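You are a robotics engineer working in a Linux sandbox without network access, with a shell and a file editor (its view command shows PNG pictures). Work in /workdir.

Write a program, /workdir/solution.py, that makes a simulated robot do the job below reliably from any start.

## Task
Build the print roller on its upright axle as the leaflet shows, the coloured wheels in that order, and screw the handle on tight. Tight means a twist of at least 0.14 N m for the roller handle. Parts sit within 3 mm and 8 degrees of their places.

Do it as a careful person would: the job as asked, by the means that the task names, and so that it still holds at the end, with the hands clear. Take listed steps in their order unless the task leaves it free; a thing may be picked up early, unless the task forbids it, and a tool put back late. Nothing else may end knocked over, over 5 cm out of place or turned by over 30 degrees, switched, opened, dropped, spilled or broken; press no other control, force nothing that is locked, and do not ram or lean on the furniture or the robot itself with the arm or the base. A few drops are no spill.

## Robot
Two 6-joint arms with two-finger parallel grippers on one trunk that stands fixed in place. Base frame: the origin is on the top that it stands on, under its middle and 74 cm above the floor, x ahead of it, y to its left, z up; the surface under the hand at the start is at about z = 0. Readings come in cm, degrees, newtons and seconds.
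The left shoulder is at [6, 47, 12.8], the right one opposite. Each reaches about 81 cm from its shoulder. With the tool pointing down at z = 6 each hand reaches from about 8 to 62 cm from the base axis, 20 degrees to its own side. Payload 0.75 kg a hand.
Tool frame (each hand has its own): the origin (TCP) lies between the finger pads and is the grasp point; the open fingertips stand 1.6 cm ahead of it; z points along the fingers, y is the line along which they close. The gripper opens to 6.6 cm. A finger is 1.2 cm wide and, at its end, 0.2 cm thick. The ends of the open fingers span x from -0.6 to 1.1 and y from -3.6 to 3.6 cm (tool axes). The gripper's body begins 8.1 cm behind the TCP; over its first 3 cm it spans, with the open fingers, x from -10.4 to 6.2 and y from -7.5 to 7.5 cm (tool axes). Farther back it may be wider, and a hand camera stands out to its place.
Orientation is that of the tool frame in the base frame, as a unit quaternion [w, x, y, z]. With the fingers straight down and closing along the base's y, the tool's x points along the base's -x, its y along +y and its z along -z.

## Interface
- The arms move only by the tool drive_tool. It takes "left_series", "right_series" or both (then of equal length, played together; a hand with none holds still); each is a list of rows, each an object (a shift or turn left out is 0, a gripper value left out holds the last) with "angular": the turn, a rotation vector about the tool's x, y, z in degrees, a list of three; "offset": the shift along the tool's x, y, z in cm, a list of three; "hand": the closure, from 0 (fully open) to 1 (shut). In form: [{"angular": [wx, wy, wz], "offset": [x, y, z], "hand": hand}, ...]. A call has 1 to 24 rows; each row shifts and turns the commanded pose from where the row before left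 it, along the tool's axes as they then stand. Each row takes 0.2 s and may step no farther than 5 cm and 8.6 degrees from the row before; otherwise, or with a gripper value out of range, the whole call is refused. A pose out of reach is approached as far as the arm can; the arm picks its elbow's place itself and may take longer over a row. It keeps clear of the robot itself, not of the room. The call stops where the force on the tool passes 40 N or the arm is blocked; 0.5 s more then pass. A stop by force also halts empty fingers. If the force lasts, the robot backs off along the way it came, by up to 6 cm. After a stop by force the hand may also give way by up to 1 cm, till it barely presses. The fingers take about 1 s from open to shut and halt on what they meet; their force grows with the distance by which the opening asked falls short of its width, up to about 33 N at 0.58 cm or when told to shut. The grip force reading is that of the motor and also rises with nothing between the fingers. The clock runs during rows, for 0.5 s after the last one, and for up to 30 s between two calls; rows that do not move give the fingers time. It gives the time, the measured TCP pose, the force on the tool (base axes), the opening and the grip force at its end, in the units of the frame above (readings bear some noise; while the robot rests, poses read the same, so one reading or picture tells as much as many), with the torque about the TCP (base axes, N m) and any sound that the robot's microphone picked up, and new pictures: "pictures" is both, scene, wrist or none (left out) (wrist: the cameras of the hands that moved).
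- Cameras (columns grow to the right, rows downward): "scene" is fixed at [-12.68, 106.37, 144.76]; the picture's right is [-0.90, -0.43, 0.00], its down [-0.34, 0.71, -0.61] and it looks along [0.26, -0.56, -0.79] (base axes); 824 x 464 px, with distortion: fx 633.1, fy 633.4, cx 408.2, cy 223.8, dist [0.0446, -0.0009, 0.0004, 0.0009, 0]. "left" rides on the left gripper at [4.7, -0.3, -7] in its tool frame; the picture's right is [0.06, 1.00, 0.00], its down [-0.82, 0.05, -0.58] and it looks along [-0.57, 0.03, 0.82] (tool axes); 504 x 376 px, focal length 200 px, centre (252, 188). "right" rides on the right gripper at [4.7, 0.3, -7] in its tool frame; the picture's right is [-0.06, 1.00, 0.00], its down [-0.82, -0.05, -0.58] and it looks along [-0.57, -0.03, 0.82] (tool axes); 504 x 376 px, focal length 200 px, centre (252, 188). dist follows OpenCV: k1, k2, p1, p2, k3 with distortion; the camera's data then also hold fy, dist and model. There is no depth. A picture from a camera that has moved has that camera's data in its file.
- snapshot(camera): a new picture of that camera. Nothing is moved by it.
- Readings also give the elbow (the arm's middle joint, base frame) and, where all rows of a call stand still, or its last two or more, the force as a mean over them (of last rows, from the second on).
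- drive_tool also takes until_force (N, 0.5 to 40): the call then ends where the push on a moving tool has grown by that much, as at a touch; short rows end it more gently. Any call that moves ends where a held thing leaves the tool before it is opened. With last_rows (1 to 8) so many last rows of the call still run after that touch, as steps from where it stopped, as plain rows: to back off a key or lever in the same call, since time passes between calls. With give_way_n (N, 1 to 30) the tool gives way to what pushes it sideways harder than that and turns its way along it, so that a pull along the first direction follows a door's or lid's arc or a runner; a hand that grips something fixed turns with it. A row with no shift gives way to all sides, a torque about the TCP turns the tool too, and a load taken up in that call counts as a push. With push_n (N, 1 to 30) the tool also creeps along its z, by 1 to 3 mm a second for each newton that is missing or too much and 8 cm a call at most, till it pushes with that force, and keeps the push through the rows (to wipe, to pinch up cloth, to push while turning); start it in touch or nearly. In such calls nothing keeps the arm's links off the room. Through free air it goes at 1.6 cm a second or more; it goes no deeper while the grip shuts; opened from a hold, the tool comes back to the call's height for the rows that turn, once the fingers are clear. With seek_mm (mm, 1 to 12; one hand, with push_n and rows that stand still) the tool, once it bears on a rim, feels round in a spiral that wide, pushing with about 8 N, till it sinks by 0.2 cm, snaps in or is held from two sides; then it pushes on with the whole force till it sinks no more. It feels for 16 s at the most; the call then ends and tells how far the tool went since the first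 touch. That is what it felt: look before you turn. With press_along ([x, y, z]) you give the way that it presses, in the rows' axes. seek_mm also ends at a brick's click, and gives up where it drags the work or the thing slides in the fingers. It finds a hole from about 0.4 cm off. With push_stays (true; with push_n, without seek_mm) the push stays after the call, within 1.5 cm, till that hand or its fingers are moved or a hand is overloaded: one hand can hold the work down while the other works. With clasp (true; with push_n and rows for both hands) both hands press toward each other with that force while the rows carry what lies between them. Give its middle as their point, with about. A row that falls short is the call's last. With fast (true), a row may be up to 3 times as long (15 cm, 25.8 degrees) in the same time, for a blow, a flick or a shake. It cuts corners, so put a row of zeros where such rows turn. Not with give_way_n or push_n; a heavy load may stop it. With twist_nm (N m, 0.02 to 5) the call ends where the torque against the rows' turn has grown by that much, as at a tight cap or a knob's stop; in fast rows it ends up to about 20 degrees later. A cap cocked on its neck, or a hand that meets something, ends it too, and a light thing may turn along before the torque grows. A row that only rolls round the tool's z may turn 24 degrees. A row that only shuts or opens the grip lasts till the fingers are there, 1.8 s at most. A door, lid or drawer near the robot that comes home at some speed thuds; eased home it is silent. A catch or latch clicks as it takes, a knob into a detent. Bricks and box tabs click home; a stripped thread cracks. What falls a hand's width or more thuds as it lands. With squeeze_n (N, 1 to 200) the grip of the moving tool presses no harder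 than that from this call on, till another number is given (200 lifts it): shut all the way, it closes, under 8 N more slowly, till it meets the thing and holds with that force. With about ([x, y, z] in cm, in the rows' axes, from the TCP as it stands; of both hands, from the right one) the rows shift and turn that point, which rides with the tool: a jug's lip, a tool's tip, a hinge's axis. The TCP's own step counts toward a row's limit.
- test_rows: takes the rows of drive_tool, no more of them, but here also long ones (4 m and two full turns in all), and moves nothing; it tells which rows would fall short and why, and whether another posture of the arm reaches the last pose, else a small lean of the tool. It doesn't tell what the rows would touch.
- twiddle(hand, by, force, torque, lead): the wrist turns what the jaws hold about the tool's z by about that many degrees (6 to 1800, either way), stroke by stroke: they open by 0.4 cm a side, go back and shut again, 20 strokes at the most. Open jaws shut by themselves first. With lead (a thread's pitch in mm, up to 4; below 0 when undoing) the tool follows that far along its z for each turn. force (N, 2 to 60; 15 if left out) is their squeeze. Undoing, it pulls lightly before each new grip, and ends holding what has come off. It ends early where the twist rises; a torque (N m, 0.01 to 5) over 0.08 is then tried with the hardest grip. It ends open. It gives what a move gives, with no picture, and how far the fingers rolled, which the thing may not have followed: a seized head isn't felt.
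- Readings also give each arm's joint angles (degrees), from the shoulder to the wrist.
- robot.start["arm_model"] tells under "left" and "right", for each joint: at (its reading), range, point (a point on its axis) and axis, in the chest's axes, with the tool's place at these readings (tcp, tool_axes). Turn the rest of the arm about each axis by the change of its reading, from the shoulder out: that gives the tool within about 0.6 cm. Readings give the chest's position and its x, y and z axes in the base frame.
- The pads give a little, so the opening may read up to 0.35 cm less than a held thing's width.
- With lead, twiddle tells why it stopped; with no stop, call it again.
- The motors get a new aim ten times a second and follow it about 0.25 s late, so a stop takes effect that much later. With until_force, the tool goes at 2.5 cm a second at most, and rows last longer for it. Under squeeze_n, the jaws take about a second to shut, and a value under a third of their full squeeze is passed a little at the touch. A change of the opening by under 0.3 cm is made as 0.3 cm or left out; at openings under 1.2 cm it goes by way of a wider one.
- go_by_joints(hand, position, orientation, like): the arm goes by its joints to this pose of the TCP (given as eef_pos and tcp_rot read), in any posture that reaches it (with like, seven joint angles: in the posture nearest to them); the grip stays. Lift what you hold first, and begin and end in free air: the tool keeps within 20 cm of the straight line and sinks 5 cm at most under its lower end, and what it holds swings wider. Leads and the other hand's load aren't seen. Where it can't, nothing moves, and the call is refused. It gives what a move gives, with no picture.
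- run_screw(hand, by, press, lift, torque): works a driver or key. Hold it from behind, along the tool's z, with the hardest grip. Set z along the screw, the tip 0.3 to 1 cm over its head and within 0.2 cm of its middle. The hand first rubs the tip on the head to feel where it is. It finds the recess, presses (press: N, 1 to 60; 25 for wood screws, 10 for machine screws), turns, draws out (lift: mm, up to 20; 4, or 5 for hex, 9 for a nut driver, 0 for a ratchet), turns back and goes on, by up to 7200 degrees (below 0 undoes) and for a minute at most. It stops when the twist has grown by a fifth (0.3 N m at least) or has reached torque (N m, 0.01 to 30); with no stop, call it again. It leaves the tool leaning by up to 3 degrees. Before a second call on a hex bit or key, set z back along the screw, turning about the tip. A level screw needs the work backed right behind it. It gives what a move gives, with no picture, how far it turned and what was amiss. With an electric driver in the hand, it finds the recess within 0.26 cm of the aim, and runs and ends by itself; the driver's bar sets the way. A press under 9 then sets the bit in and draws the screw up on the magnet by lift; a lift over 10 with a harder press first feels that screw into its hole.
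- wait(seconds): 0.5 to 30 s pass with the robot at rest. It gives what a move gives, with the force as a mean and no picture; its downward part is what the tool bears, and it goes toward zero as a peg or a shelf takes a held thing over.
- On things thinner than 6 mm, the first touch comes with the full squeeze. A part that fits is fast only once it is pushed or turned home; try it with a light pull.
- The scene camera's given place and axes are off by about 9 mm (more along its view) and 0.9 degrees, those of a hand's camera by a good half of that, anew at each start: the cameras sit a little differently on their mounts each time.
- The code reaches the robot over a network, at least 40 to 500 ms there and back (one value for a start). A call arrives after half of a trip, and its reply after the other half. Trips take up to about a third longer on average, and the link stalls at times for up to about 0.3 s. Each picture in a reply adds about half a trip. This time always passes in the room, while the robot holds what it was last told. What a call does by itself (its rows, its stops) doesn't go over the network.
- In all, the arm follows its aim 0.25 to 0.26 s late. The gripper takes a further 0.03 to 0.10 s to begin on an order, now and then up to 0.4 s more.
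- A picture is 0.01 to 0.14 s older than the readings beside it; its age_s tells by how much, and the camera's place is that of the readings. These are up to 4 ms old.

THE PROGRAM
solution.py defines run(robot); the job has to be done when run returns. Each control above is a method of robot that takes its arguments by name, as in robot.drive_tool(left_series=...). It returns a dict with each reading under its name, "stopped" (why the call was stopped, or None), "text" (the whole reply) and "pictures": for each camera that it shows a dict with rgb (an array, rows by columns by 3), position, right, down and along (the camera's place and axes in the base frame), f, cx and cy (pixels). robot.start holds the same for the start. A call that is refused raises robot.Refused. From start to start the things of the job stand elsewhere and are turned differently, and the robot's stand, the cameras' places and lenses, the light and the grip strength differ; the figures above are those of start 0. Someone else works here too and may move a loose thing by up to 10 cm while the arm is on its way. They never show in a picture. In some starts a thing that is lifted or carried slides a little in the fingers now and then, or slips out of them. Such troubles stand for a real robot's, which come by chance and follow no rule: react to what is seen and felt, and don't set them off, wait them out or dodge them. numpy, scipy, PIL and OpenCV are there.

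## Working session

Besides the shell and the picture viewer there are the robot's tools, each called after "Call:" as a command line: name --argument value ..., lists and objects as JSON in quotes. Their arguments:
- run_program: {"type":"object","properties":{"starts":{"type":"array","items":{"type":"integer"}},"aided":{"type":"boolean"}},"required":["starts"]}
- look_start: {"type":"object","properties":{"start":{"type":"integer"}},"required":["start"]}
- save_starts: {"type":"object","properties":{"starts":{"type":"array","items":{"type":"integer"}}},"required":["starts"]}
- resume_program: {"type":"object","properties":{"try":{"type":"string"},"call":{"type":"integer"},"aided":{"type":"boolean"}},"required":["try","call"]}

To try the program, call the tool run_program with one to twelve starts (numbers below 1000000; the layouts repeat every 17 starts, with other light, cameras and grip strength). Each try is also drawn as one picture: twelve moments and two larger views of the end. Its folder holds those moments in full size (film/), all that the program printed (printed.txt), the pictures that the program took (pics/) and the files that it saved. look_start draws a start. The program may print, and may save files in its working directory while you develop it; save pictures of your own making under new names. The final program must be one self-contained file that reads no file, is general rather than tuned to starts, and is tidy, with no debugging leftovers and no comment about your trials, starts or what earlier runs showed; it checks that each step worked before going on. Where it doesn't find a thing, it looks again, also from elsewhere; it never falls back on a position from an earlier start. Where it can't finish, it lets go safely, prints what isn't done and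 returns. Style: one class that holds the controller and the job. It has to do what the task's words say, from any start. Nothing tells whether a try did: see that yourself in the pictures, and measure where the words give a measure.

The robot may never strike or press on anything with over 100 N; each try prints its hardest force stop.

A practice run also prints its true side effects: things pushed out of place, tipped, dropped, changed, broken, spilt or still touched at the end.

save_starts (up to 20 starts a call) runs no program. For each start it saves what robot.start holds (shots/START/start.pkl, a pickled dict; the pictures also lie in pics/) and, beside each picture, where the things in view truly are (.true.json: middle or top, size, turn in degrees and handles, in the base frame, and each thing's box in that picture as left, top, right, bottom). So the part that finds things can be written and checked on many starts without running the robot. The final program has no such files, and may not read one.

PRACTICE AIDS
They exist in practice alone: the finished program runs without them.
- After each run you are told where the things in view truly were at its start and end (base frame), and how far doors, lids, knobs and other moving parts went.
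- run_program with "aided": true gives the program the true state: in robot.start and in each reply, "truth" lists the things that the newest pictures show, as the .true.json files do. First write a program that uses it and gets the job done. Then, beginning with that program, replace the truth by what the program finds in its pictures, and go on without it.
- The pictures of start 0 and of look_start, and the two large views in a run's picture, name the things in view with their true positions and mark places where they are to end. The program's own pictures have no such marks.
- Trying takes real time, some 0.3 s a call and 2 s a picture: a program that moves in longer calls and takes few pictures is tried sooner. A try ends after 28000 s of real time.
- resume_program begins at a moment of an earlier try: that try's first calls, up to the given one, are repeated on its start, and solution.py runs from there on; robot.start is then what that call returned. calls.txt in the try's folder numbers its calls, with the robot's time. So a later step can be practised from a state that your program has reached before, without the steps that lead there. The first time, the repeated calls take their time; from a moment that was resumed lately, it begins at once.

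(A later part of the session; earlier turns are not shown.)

View /tmp/m0.png

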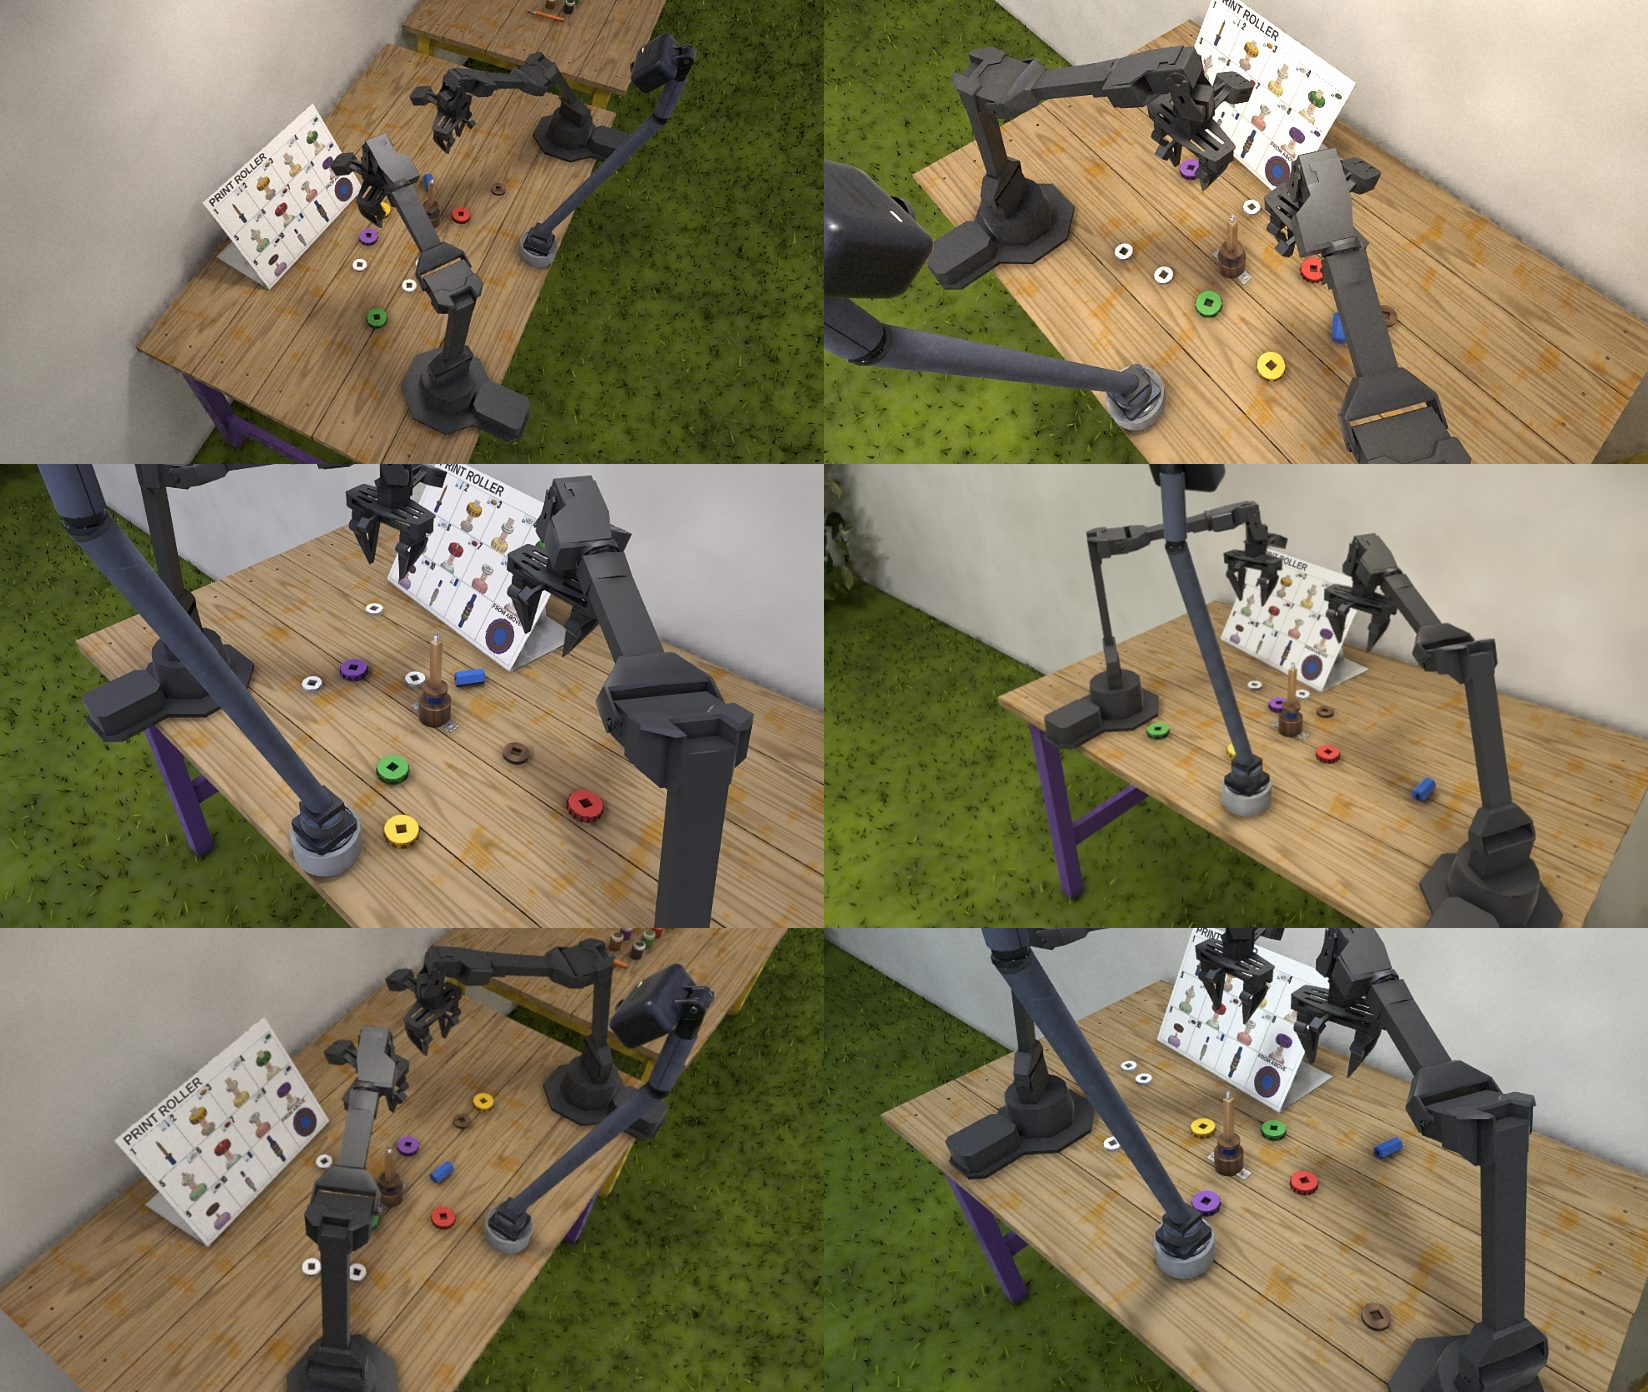

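View /tmp/m1.png

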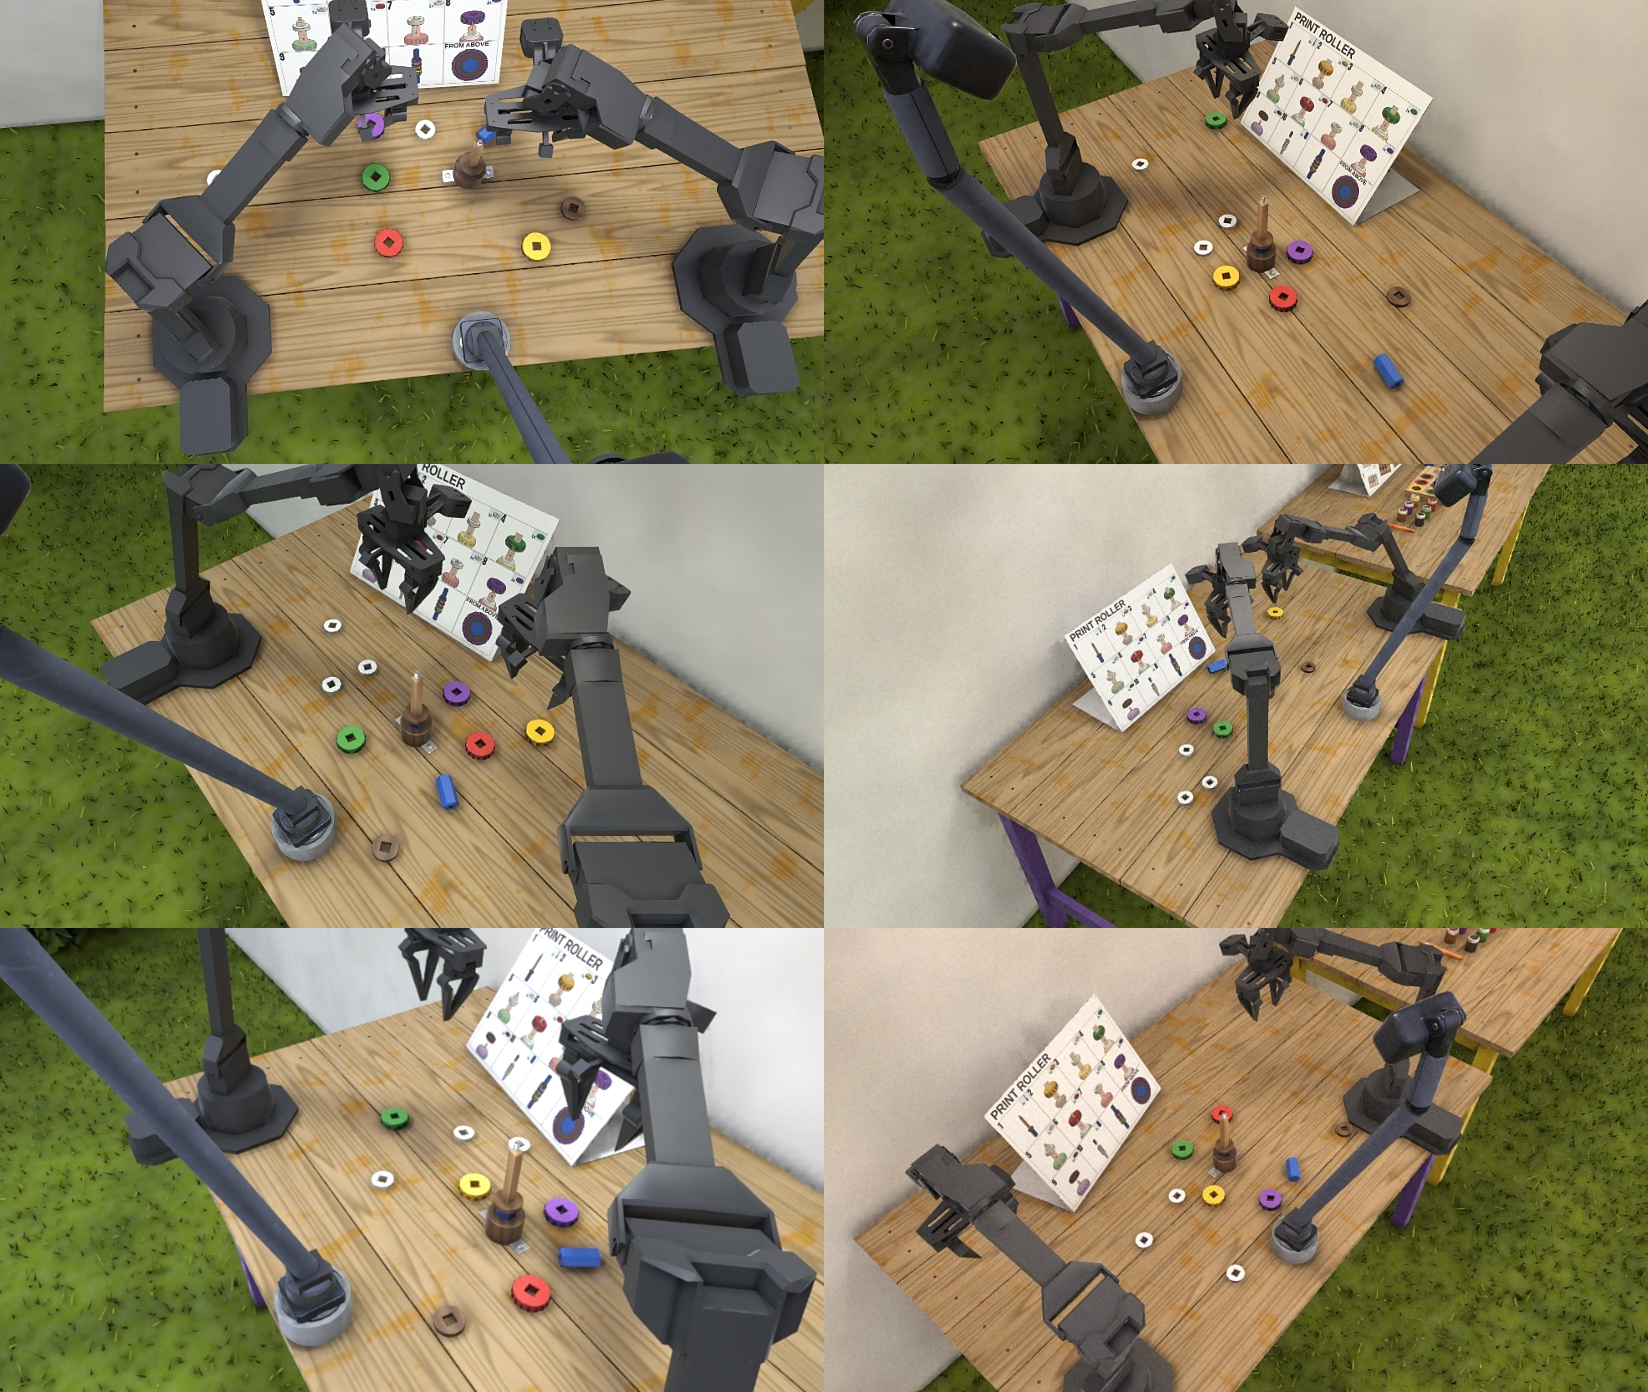

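View /tmp/m2.png

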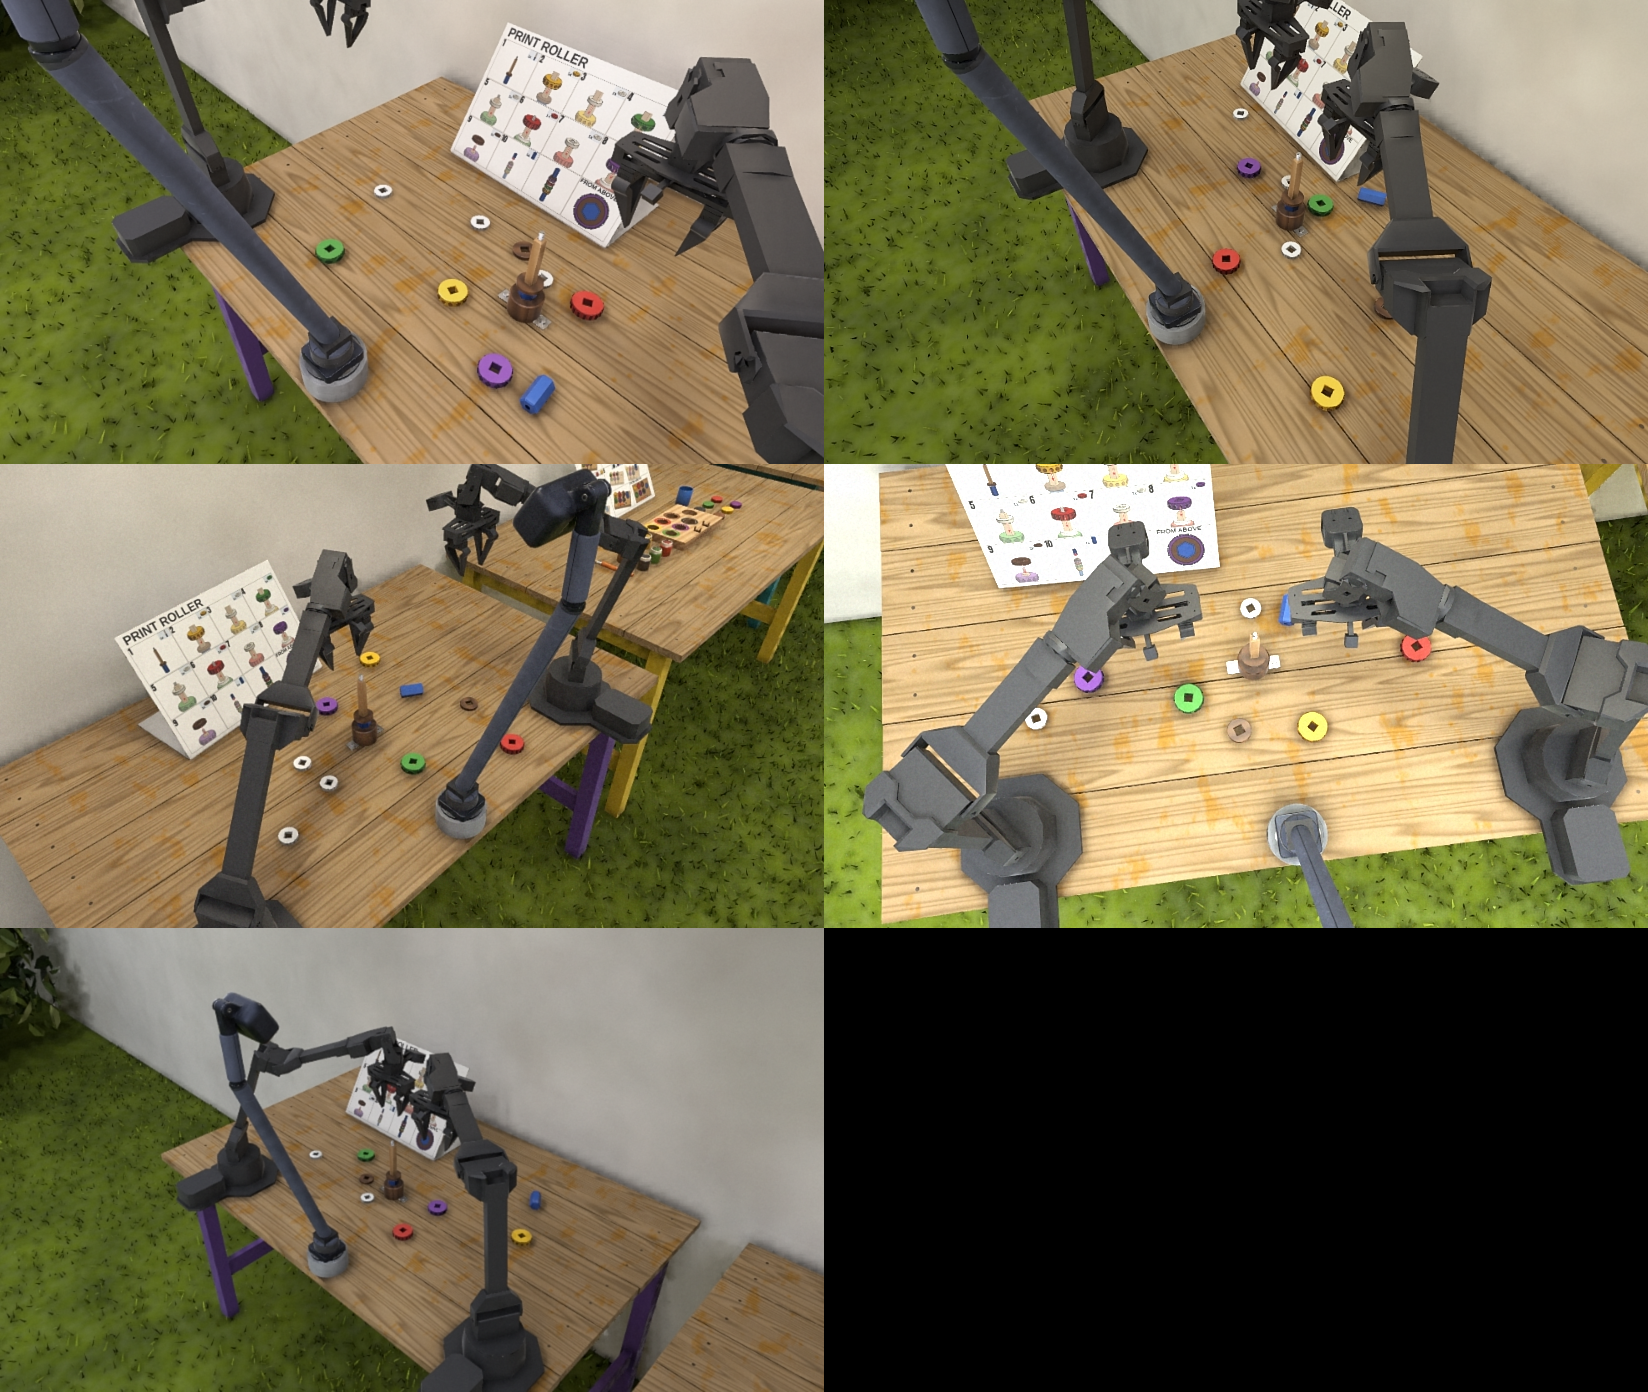

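```bash
mkdir -p /workdir/dev && cd /workdir/dev && cat > lib0.py <<'EOF'
import numpy as np, pickle, os, cv2
from scipy.spatial.transform import Rotation as Rot
np.set_printoptions(precision=3, suppress=True, linewidth=160)
def q2R(q): return Rot.from_quat([q[1],q[2],q[3],q[0]]).as_matrix()
def R2q(R):
    q=Rot.from_matrix(R).as_quat(); return [q[3],q[0],q[1],q[2]]
def rv(v): return Rot.from_rotvec(np.radians(v)).as_matrix()
def torv(R): return np.degrees(Rot.from_matrix(R).as_rotvec())
DOWN=np.diag([-1.,1,-1])
def down(yaw=0,pitch=0): return rv([0,0,yaw])@DOWN@rv([0,pitch,0])
class X:
    def __init__(s,robot):
        s.r=robot; s.last=robot.start; s.log=[dict(robot.start,tag='start')]
        s.cmd={h:s.pose(h) for h in('left','right')}
    def pose(s,h): return np.array(s.last[h+'_eef_pos'],float),q2R(s.last[h+'_tcp_rot'])
    def rec(s,o,tag):
        s.last=dict(s.last,**o) ; s.log.append(dict(o,tag=tag,cmd=dict(s.cmd))); return o
    def rows(s,h,p,R,step=3.0,astep=7.0):
        p0,R0=s.cmd[h]; p=np.array(p,float)
        w=torv(R0.T@R); n=int(max(1,np.ceil(np.linalg.norm(p-p0)/step),np.ceil(np.linalg.norm(w)/astep)))
        rows=[]
        for i in range(n):
            Ri=R0@rv(w*i/n)
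            rows.append(dict(offset=(Ri.T@(p-p0)/n).tolist(),angular=(w/n).tolist()))
        return rows
    def move(s,h,p,R,hand=None,tag='',pictures=None,step=3.0,astep=7.0,settle=0,**kw):
        rows=s.rows(h,p,R,step,astep)+[dict(offset=[0,0,0]) for _ in range(settle)]
        if hand is not None:
            for r in rows: r['hand']=hand
        s.cmd[h]=(np.array(p,float),R)
        while rows:
            a,rows=rows[:24],rows[24:]
            k=dict(kw)
            if pictures and not rows: k['pictures']=pictures
            o=s.rec(s.r.drive_tool(**{h+'_series':a},**k),tag)
            if o['stopped']: print('STOP',o['stopped']); break
        pm,Rm=s.pose(h)
        print(tag,h,'t',o['time_s'],'cmd',np.array(p),'err',pm-p,'rot err',torv(Rm@R.T),'F',o[h+'_force'],'T',o[h+'_wrist_torque'],'w',o[h+'_gripper_width'],'j',o[h+'_joint angles'])
        return o
    def snap(s,cam,tag=''):
        return s.rec(s.r.snapshot(camera=cam),tag)
    def save(s): pickle.dump(s.log,open('log.pkl','wb'))
EOF
cat > e1.py <<'EOF'
def run(robot):
    print(os.getcwd(), os.path.exists('/workdir/dev/lib0.py'))
    x=X(robot)
    try:
        print(robot.start.get('truth'))
        o=x.move('right',[25,-25,30],down(),tag='park')
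        print(o['text']); print(o.keys())
        for i in range(3):
            x.move('right',[25,-25,30],down(),tag='still')
        o=x.snap('scene'); print(o['text'],o.keys())
        # leaflet
        x.move('left',[45,24,24],down(0,20),tag='leaf',pictures='wrist')
        x.move('left',[52,30,21],down(0,20),tag='leaf',pictures='wrist')
        x.move('left',[50,12,21],down(0,20),tag='leaf',pictures='wrist')
        x.move('left',[50,28,12],down(0,20),tag='leaf',pictures='wrist')
        x.move('left',[48,14,12],down(0,20),tag='leaf',pictures='wrist')
        x.move('left',[40,14,26],down(0,0),tag='up')
        x.move('left',[31,3,26],down(0,0),tag='axle',pictures='wrist')
        x.move('left',[31,3,21],down(0,0),tag='axle',pictures='both')
        x.move('left',[35,3,21],down(0,0),tag='axle',pictures='wrist')
        x.move('left',[35,3,23],down(0,-30),tag='axle',pictures='wrist')
        x.move('left',[29.6,25,23],down(0,0),tag='up')
        x.move('left',[29.6,38,8],down(0,0),tag='wheel',pictures='wrist')
        x.move('left',[29.6,38,4],down(0,0),tag='wheel',pictures='wrist')
        x.move('left',[26.6,25.5,4],down(0,0),tag='spacer',pictures='wrist')
        x.move('left',[26.6,30,25],down(0,0),tag='up')
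        x.move('right',[31,-8,17],rv([60,0,0])@down(90,0),tag='side',pictures='both')
        x.move('right',[31,-6,12],rv([60,0,0])@down(90,0),tag='side',pictures='both')
        x.move('right',[31,-20,20],down(60,0),tag='back')
        x.move('right',[36.9,-9.1,6],down(34,0),tag='handle',pictures='wrist')
        x.move('right',[36.9,-9.1,6],down(124,0),tag='handle',pictures='wrist')
        x.move('right',[17.7,-16.6,8],down(60,0),tag='disc',pictures='wrist')
        x.move('right',[17.7,-16.6,4],down(60,0),tag='disc',pictures='wrist')
    finally:
        x.save()
EOF
cat lib0.py e1.py > ../solution.py
```

```text
(no output)
```

Call:
run_program --starts '[0]' --aided true

```text
start 0: the program ran to its end; ended at 49 s after 27 calls; force stops 0; side effects: none; picture: runs/002_start0/film.png
truly, at the start (base frame, cm): dot print wheel middle [44.9, 6.3, 0.8], turned 152.0 degrees; spacer middle [41.6, 25.5, 0.5], turned -69.0 degrees; leaf print wheel middle [29.6, 38.0, 0.8], turned -53.0 degrees; spacer middle [26.3, 17.6, 0.5], turned 174.0 degrees; bar print wheel middle [23.6, -2.3, 0.8], turned -66.0 degrees; spacer middle [26.6, 25.5, 0.5], turned -61.0 degrees; diamond print wheel middle [43.8, 16.3, 0.8], turned -66.0 degrees; end disc middle [17.7, -16.6, 0.5], turned 27.0 degrees; roller handle middle [36.9, -9.1, 1.3], turned -56.0 degrees; roller axle middle [31.0, 3.0, 9.6], turned -90.0 degrees; leaflet middle [66.2, 20.8, 13.3], turned -97.0 degrees
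truly, at the end (base frame, cm): dot print wheel middle [44.9, 6.3, 0.8], turned 152.0 degrees; spacer middle [41.6, 25.5, 0.5], turned -69.0 degrees; leaf print wheel middle [29.6, 38.0, 0.8], turned -53.0 degrees; spacer middle [26.3, 17.6, 0.5], turned 174.0 degrees; bar print wheel middle [23.6, -2.3, 0.8], turned -66.0 degrees; spacer middle [26.6, 25.5, 0.5], turned -61.0 degrees; diamond print wheel middle [43.8, 16.3, 0.8], turned -66.0 degrees; end disc middle [17.7, -16.6, 0.5], turned 27.0 degrees; roller handle middle [36.9, -9.1, 1.3], turned -56.0 degrees; roller axle middle [31.0, 3.0, 9.6], turned -90.0 degrees
29 -0.917 -0.115] F [-3.9, 3.8, -2.5] T [-0.04, -0.06, 0.02] w 6.6 j [55.6, 9.1, 0.0, 76.4, -0.6, 93.8, 55.4]
axle left t 21.2 cmd [35  3 23] err [-5.54 10.01  1.8 ] rot err [0.945 0.204 0.016] F [3.0, -4.8, 2.0] T [0.05, 0.06, 0.06] w 6.6 j [68.5, 1.7, 0.0, 89.2, -28.3, 79.5, 71.1]
up left t 23.6 cmd [29.6 25.  23. ] err [-5.45 10.06  2.4 ] rot err [-0.229 -0.573 -0.115] F [2.6, -2.6, 1.3] T [-0.03, -0.11, -0.01] w 6.6 j [33.5, -27.0, 0.0, 111.0, -0.1, 95.4, 33.4]
wheel left t 25.7 cmd [29.6 38.   8. ] err [-5.37  9.97  2.98] rot err [-0.802 -1.375 -0.115] F [0.3, -0.9, 1.7] T [0.02, 0.02, -0.02] w 6.6 j [-4.1, -30.8, 0.0, 141.7, 1.0, 67.9, -4.6]
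wheel left t 26.9 cmd [29.6 38.   4. ] err [-5.24 10.08  2.93] rot err [-0.917 -1.375  0.   ] F [-0.1, -0.2, 2.6] T [0.04, 0.07, -0.05] w 6.6 j [-4.4, -25.9, 0.0, 147.0, 1.2, 57.6, -5.1]
spacer left t 28.7 cmd [26.6 25.5  4. ] err [-5.52 10.46  2.52] rot err [-0.688 -0.573  0.229] F [-2.8, 2.7, 0.4] T [0.06, 0.08, 0.02] w 6.6 j [35.9, -24.3, 0.0, 146.8, 0.3, 56.7, 35.9]
up left t 31.1 cmd [26.6 30.  25. ] err [-5.52 10.3   1.83] rot err [-0.229  0.115  0.115] F [1.9, 0.3, -2.5] T [-0.02, -0.11, 0.01] w 6.6 j [23.5, -36.1, 0.0, 114.1, 0.4, 102.0, 23.6]
side right t 34.8 cmd [31 -8 17] err [-0.4  -0.29  0.46] rot err [ 0.233 -0.362 -0.022] F [-2.8, -1.7, -0.8] T [-0.01, 0.0, -0.07] w 6.6 j [41.1, 1.4, 0.0, 119.2, 78.2, 41.7, -104.3]
side right t 36.3 cmd [31 -6 12] err [ 0.09 -0.09  0.87] rot err [ 0.927 -0.694  0.067] F [-1.0, -1.2, 0.6] T [0.07, 0.03, 0.06] w 6.6 j [43.2, 9.7, 0.0, 119.1, 89.7, 39.4, -117.6]
back right t 39.1 cmd [ 31 -20  20] err [-0.22 -0.16  0.32] rot err [ 1.152 -0.393  0.101] F [-2.2, -3.1, -1.8] T [0.03, 0.02, 0.01] w 6.6 j [47.0, 0.6, 0.0, 94.1, 0.5, 84.3, -13.2]
handle right t 41.2 cmd [36.9 -9.1  6. ] err [-0.02 -0.4   0.6 ] rot err [0.329 0.1   0.189] F [-3.8, -3.5, 0.3] T [-0.1, 0.1, 0.03] w 6.6 j [50.4, 29.6, 0.0, 78.5, 0.3, 71.7, 16.1]
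handle right t 44.6 cmd [36.9 -9.1  6. ] err [-0.06 -0.03  0.45] rot err [ 0.357 -0.06  -0.206] F [-1.4, -1.6, 0.1] T [-0.09, 0.0, 0.01] w 6.6 j [50.8, 30.2, 0.0, 77.9, 0.2, 71.7, -73.2]
disc right t 47.4 cmd [ 17.7 -16.6   8. ] err [ 0.16 -0.08 -0.48] rot err [-0.767 -0.046  0.257] F [2.3, 4.3, -0.7] T [-0.06, 0.06, 0.01] w 6.6 j [68.8, 1.8, 0.0, 118.4, -0.3, 60.6, 8.7]
disc right t 48.6 cmd [ 17.7 -16.6   4. ] err [0.22 0.17 0.75] rot err [ 1.07  -0.706  0.158] F [0.2, 1.1, 2.4] T [-0.11, 0.01, -0.01] w 6.6 j [68.9, 4.1, 0.0, 121.8, -0.3, 52.9, 8.8]
```

```bash
cd /workdir/runs/002_start0; ls -R . | head -80; cut -c1-330 printed.txt | head -80; cat calls.txt | cut -c1-250 | head -40
```

```text
.:
calls.txt
film
film.png
log.pkl
pics
printed.txt
solution.py

./film:
00_0s.png
01_5s.png
02_5s.png
03_12s.png
04_17s.png
05_18s.png
06_24s.png
07_29s.png
08_35s.png
09_36s.png
10_45s.png
11_49s.png

./pics:
000_left.json
000_left.png
000_right.json
000_right.png
000_scene.json
000_scene.png
006_scene.json
006_scene.png
007_left.json
007_left.png
008_left.json
008_left.png
009_left.json
009_left.png
010_left.json
010_left.png
012_left.json
012_left.png
014_left.json
014_left.png
016_left.json
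016_left.png
016_scene.json
016_scene.png
017_left.json
017_left.png
018_left.json
018_left.png
021_left.json
021_left.png
022_left.json
022_left.png
023_left.json
023_left.png
026_right.json
026_right.png
026_scene.json
026_scene.png
027_right.json
027_right.png
027_scene.json
027_scene.png
029_right.json
029_right.png
030_right.json
030_right.png
032_right.json
032_right.png
033_right.json
033_right.png
/workdir/runs/002_start0 True
[{'name': 'dot print wheel', 'centre': [44.9, 6.3, 0.8], 'size': [5.2, 5.2, 1.6], 'yaw': 152.0, 'tilt': 0, 'foot_top_z': [0.0, 1.6]}, {'name': 'spacer', 'centre': [41.6, 25.5, 0.5], 'size': [3.8, 3.8, 0.9], 'yaw': -69.0, 'tilt': 0, 'foot_top_z': [0.0, 0.9]}, {'name': 'leaf print wheel', 'centre': [29.6, 38.0, 0.8], 'size': [5.2,
park right t 2.2 cmd [ 25 -25  30] err [ 0.04  0.22 -0.14] rot err [ 0.229  0.115 -0.229] F [1.9, 2.8, 2.7] T [0.06, -0.12, -0.03] w 6.6 j [49.3, -11.4, 0.0, 89.0, 0.2, 102.3, 49.6]
time_s: 2.2
left_eef_pos: [31.12, 27.97, 33.07]
left_tcp_rot: [-0.003, 0.001, 1.0, 0.002]
left_force: [0.0, 0.6, 1.6]
left_wrist_torque: [0.08, 0.05, 0.04]
left_gripper_width: 6.6
left_grip_force: 0.0
left_joint angles: [37.1, -4.9, 0.0, 75.8, 0.1, 109.7, 37.1]
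left_elbow: [8.69, 44.99, 43.17]
right_eef_pos: [25.04, -24.78, 29.86]
right_tcp_rot: [-0.001, 0.002, 1.0, 0.002]
right_force: [1.9, 2.8, 2.7]
right_wrist_torque: [0.06, -0.12, -0.03]
right_gripper_width: 6.6
right_grip_force: 0.1
right_joint angles: [49.3, -11.4, 0.0, 89.0, 0.2, 102.3, 49.6]
right_elbow: [6.02, -47.1, 43.37]
right joints allow a turn about the tool's z of: [120.0, -220.0]
chest position: [0.01, -0.01, 12.78]
chest axes: [[1.0, 0.0, 0.0], [0.0, 1.0, 0.0], [0.0, 0.0, 1.0]]
dict_keys(['stopped', 'text', 'time_s', 'left_eef_pos', 'left_tcp_rot', 'left_force', 'left_wrist_torque', 'left_gripper_width', 'left_grip_force', 'left_joint angles', 'left_elbow', 'right_eef_pos', 'right_tcp_rot', 'right_force', 'right_wrist_torque', 'right_gripper_width', 'right_grip_force', 'right_joint angles', 'right_elbo
still right t 3.1 cmd [ 25 -25  30] err [ 0.02  0.14 -0.2 ] rot err [ 0.115  0.115 -0.229] F [2.7, 2.8, 1.7] T [0.03, -0.07, 0.0] w 6.6 j [49.2, -11.4, 0.0, 89.1, 0.2, 102.3, 49.5]
still right t 4.0 cmd [ 25 -25  30] err [ 0.01  0.13 -0.21] rot err [ 0.115  0.229 -0.229] F [1.8, 2.6, 2.0] T [0.06, -0.05, -0.05] w 6.6 j [49.2, -11.5, 0.0, 89.2, 0.2, 102.4, 49.5]
still right t 5.0 cmd [ 25 -25  30] err [ 0.    0.11 -0.21] rot err [ 0.115  0.229 -0.229] F [1.9, 2.4, 1.9] T [0.05, -0.1, -0.03] w 6.6 j [49.2, -11.5, 0.0, 89.2, 0.2, 102.4, 49.5]
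taken dict_keys(['stopped', 'text', 'taken', 'truth', 'pictures'])
leaf left t 7.5 cmd [45 24 24] err [ 0.97 -1.04 -0.31] rot err [-2.444 -4.128  0.664] F [-13.0, 6.5, -11.5] T [-1.07, -1.9, 0.35] w 6.6 j [27.0, 36.2, 0.0, 35.7, 11.0, 120.9, 31.8]
leaf left t 8.5 cmd [52 30 21] err [-5.91 -7.1   2.69] rot err [-2.537 -4.242  0.797] F [-12.8, 5.9, -12.4] T [-1.13, -1.97, 0.42] w 6.6 j [27.0, 36.4, 0.0, 35.2, 11.0, 120.8, 31.9]
leaf left t 9.4 cmd [50 12 21] err [-4.02  9.39  2.5 ] rot err [-2.969 -4.938  0.989] F [-15.8, 6.6, -13.0] T [-1.31, -2.16, 0.49] w 6.6 j [28.5, 37.7, 0.0, 33.1, 11.5, 120.5, 33.8]
leaf left t 11.6 cmd [50 28 12] err [-5.49 10.01  1.5 ] rot err [-0.319  1.317  0.173] F [6.1, -1.4, 0.2] T [0.0, 0.09, 0.0] w 6.6 j [11.0, 23.1, 0.0, 78.4, 4.4, 99.5, 10.9]
leaf left t 13.3 cmd [48 14 12] err [-5.39 10.52  2.82] rot err [-0.338 -0.661  0.06 ] F [-5.5, 3.2, -0.8] T [0.0, -0.12, 0.02] w 6.6 j [27.3, 26.9, 0.0, 69.3, 9.3, 101.0, 27.6]
up left t 15.3 cmd [40 14 26] err [-5.3   9.97  1.97] rot err [ 0.115  0.344 -0.229] F [4.5, -1.8, 2.5] T [-0.1, -0.05, -0.04] w 6.6 j [38.7, 2.8, 0.0, 76.7, 0.2, 100.8, 38.5]
axle left t 17.0 cmd [31  3 26] err [-5.72 10.54  2.61] rot err [-0.344 -0.802 -0.344] F [-1.9, 4.4, -3.0] T [-0.05, -0.07, 0.0] w 6.6 j [60.3, 6.1, 0.0, 71.2, -0.5, 102.0, 59.9]
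axle left t 18.1 cmd [31  3 21] err [-5.59 10.08  2.37] rot err [ 0.458 -0.458 -0.344] F [2.2, -3.3, 1.4] T [0.08, 0.03, -0.02] w 6.6 j [60.5, 6.2, 0.0, 81.2, -0.5, 92.8, 60.0]
axle left t 19.4 cmd [35  3 21] err [-5.83 10.47  2.87] rot err [-0.229 -0.917 -0.115] F [-3.9, 3.8, -2.5] T [-0.04, -0.06, 0.02] w 6.6 j [55.6, 9.1, 0.0, 76.4, -0.6, 93.8, 55.4]
axle left t 21.2 cmd [35  3 23] err [-5.54 10.01  1.8 ] rot err [0.945 0.204 0.016] F [3.0, -4.8, 2.0] T [0.05, 0.06, 0.06] w 6.6 j [68.5, 1.7, 0.0, 89.2, -28.3, 79.5, 71.1]
up left t 23.6 cmd [29.6 25.  23. ] err [-5.45 10.06  2.4 ] rot err [-0.229 -0.573 -0.115] F [2.6, -2.6, 1.3] T [-0.03, -0.11, -0.01] w 6.6 j [33.5, -27.0, 0.0, 111.0, -0.1, 95.4, 33.4]
wheel left t 25.7 cmd [29.6 38.   8. ] err [-5.37  9.97  2.98] rot err [-0.802 -1.375 -0.115] F [0.3, -0.9, 1.7] T [0.02, 0.02, -0.02] w 6.6 j [-4.1, -30.8, 0.0, 141.7, 1.0, 67.9, -4.6]
wheel left t 26.9 cmd [29.6 38.   4. ] err [-5.24 10.08  2.93] rot err [-0.917 -1.375  0.   ] F [-0.1, -0.2, 2.6] T [0.04, 0.07, -0.05] w 6.6 j [-4.4, -25.9, 0.0, 147.0, 1.2, 57.6, -5.1]
spacer left t 28.7 cmd [26.6 25.5  4. ] err [-5.52 10.46  2.52] rot err [-0.688 -0.573  0.229] F [-2.8, 2.7, 0.4] T [0.06, 0.08, 0.02] w 6.6 j [35.9, -24.3, 0.0, 146.8, 0.3, 56.7, 35.9]
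up left t 31.1 cmd [26.6 30.  25. ] err [-5.52 10.3   1.83] rot err [-0.229  0.115  0.115] F [1.9, 0.3, -2.5] T [-0.02, -0.11, 0.01] w 6.6 j [23.5, -36.1, 0.0, 114.1, 0.4, 102.0, 23.6]
side right t 34.8 cmd [31 -8 17] err [-0.4  -0.29  0.46] rot err [ 0.233 -0.362 -0.022] F [-2.8, -1.7, -0.8] T [-0.01, 0.0, -0.07] w 6.6 j [41.1, 1.4, 0.0, 119.2, 78.2, 41.7, -104.3]
side right t 36.3 cmd [31 -6 12] err [ 0.09 -0.09  0.87] rot err [ 0.927 -0.694  0.067] F [-1.0, -1.2, 0.6] T [0.07, 0.03, 0.06] w 6.6 j [43.2, 9.7, 0.0, 119.1, 89.7, 39.4, -117.6]
back right t 39.1 cmd [ 31 -20  20] err [-0.22 -0.16  0.32] rot err [ 1.152 -0.393  0.101] F [-2.2, -3.1, -1.8] T [0.03, 0.02, 0.01] w 6.6 j [47.0, 0.6, 0.0, 94.1, 0.5, 84.3, -13.2]
handle right t 41.2 cmd [36.9 -9.1  6. ] err [-0.02 -0.4   0.6 ] rot err [0.329 0.1   0.189] F [-3.8, -3.5, 0.3] T [-0.1, 0.1, 0.03] w 6.6 j [50.4, 29.6, 0.0, 78.5, 0.3, 71.7, 16.1]
handle right t 44.6 cmd [36.9 -9.1  6. ] err [-0.06 -0.03  0.45] rot err [ 0.357 -0.06  -0.206] F [-1.4, -1.6, 0.1] T [-0.09, 0.0, 0.01] w 6.6 j [50.8, 30.2, 0.0, 77.9, 0.2, 71.7, -73.2]
disc right t 47.4 cmd [ 17.7 -16.6   8. ] err [ 0.16 -0.08 -0.48] rot err [-0.767 -0.046  0.257] F [2.3, 4.3, -0.7] T [-0.06, 0.06, 0.01] w 6.6 j [68.8, 1.8, 0.0, 118.4, -0.3, 60.6, 8.7]
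disc right t 48.6 cmd [ 17.7 -16.6   4. ] err [0.22 0.17 0.75] rot err [ 1.07  -0.706  0.158] F [0.2, 1.1, 2.4] T [-0.11, 0.01, -0.01] w 6.6 j [68.9, 4.1, 0.0, 121.8, -0.3, 52.9, 8.8]
1 2.2 s drive_tool
2 3.1 s drive_tool
3 4.0 s drive_tool
4 5.0 s drive_tool
5 5.2 s snapshot
6 7.5 s drive_tool
7 8.5 s drive_tool
8 9.4 s drive_tool
9 11.6 s drive_tool
10 13.3 s drive_tool
11 15.3 s drive_tool
12 17.0 s drive_tool
13 18.1 s drive_tool
14 19.4 s drive_tool
15 21.2 s drive_tool
16 23.6 s drive_tool
17 25.7 s drive_tool
18 26.9 s drive_tool
19 28.7 s drive_tool
20 31.1 s drive_tool
21 34.8 s drive_tool
22 36.3 s drive_tool
23 39.1 s drive_tool
24 41.2 s drive_tool
25 44.6 s drive_tool
26 47.4 s drive_tool
27 48.6 s drive_tool
```

View /workdir/runs/002_start0/film.png

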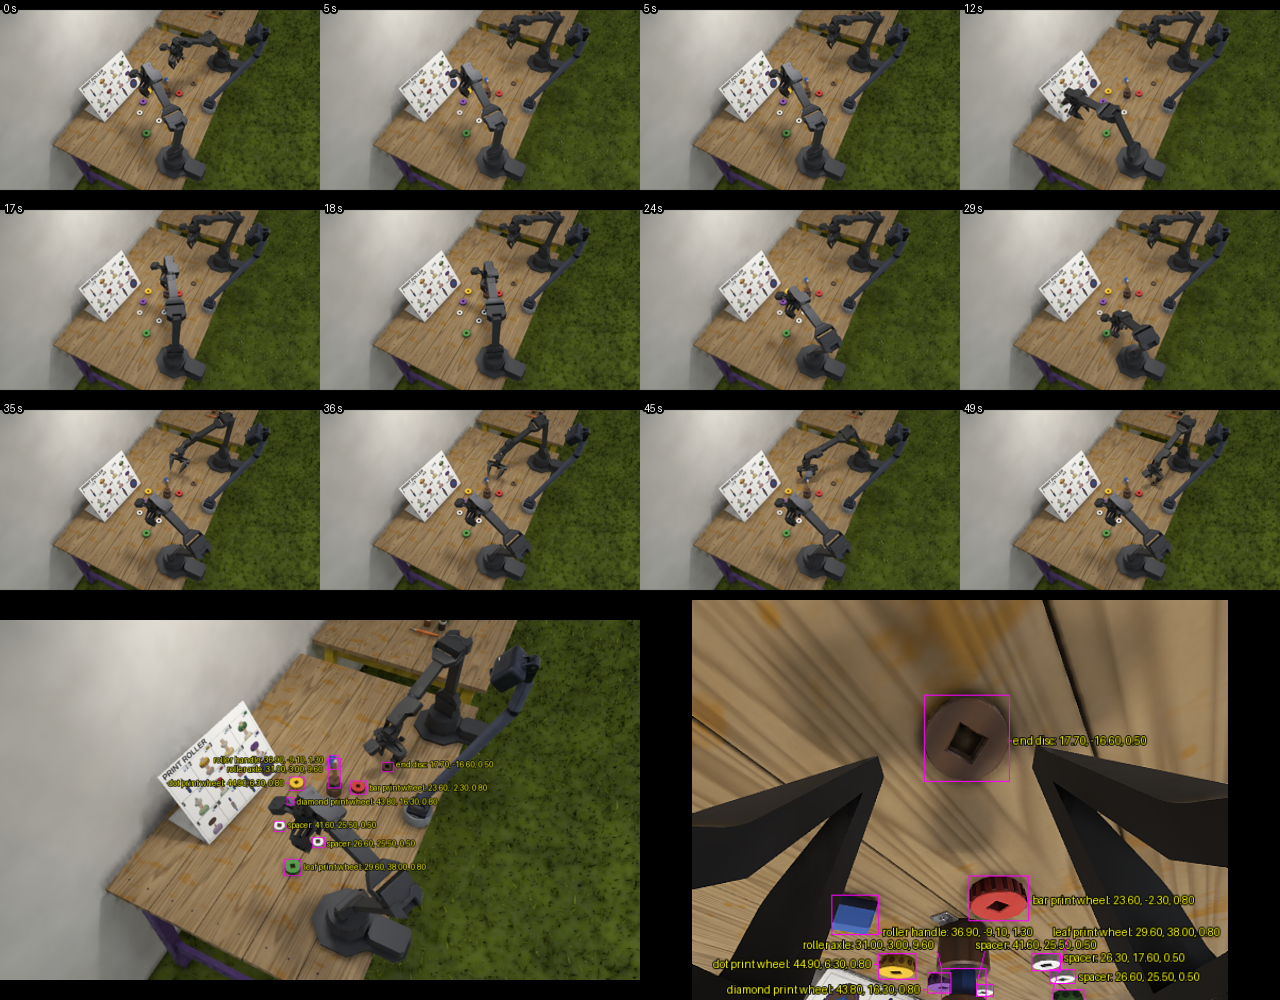

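```bash
cd /workdir/runs/002_start0; python3 -c "
import pickle
L=pickle.load(open('log.pkl','rb'))
for i in (5,6,7,8,9):
    print(i,[l for l in L[i]['text'].split('\n') if not l.startswith(('right_','chest','left_'))], L[i]['stopped'])
print(L[9].keys())
"
cat > /workdir/dev/mont.py <<'EOF'
import sys
from PIL import Image, ImageDraw
def mont(files,out,cols=3,scale=1,rot=True):
    ims=[]
    for f in files:
        im=Image.open(f).convert('RGB')
        if rot and 'scene' not in f: im=im.rotate(180)
        im=im.resize((int(im.width*scale),int(im.height*scale)),Image.LANCZOS)
        ImageDraw.Draw(im).text((3,3),f.split('/')[-1],fill=(255,255,0))
        ims.append(im)
    w=max(i.width for i in ims);h=max(i.height for i in ims)
    M=Image.new('RGB',(w*cols,h*((len(ims)+cols-1)//cols)))
    for i,im in enumerate(ims): M.paste(im,((i%cols)*w,(i//cols)*h))
    M.save(out)
if __name__=='__main__':
    mont(sys.argv[4:],sys.argv[1],int(sys.argv[2]),float(sys.argv[3]))
EOF
python3 /workdir/dev/mont.py /tmp/a.png 2 1.7 pics/007_left.png pics/010_left.png pics/012_left.png pics/016_left.png
python3 /workdir/dev/mont.py /tmp/b.png 2 1.7 pics/026_right.png pics/027_right.png pics/029_right.png pics/030_right.png
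```

```text
5 ['taken'] None
6 ['time_s: 7.5', "left joints allow a turn about the tool's z of: [0.0, 0.0]"] None
7 ['time_s: 8.5', 'left hand out of reach, approached as far as the arm can: row 1 (row 1: joint 5 at its end (1 is at the shoulder); short by 2.5 cm and 0.0 degrees)', "left joints allow a turn about the tool's z of: [200.0, -140.0]"] None
8 ['time_s: 9.4', 'left hand out of reach, approached as far as the arm can: row 1 (row 1: joint 5 at its end (1 is at the shoulder); short by 0.9 cm and 0.0 degrees)', "left joints allow a turn about the tool's z of: [200.0, -140.0]"] None
9 ['time_s: 11.6', "left joints allow a turn about the tool's z of: [180.0, -160.0]"] None
dict_keys(['stopped', 'text', 'time_s', 'left_eef_pos', 'left_tcp_rot', 'left_force', 'left_wrist_torque', 'left_gripper_width', 'left_grip_force', 'left_joint angles', 'left_elbow', 'right_eef_pos', 'right_tcp_rot', 'right_force', 'right_wrist_torque', 'right_gripper_width', 'right_grip_force', 'right_joint angles', 'right_elbow', "left joints allow a turn about the tool's z of", 'chest position', 'chest axes', 'truth', 'pictures', 'tag', 'cmd'])
```

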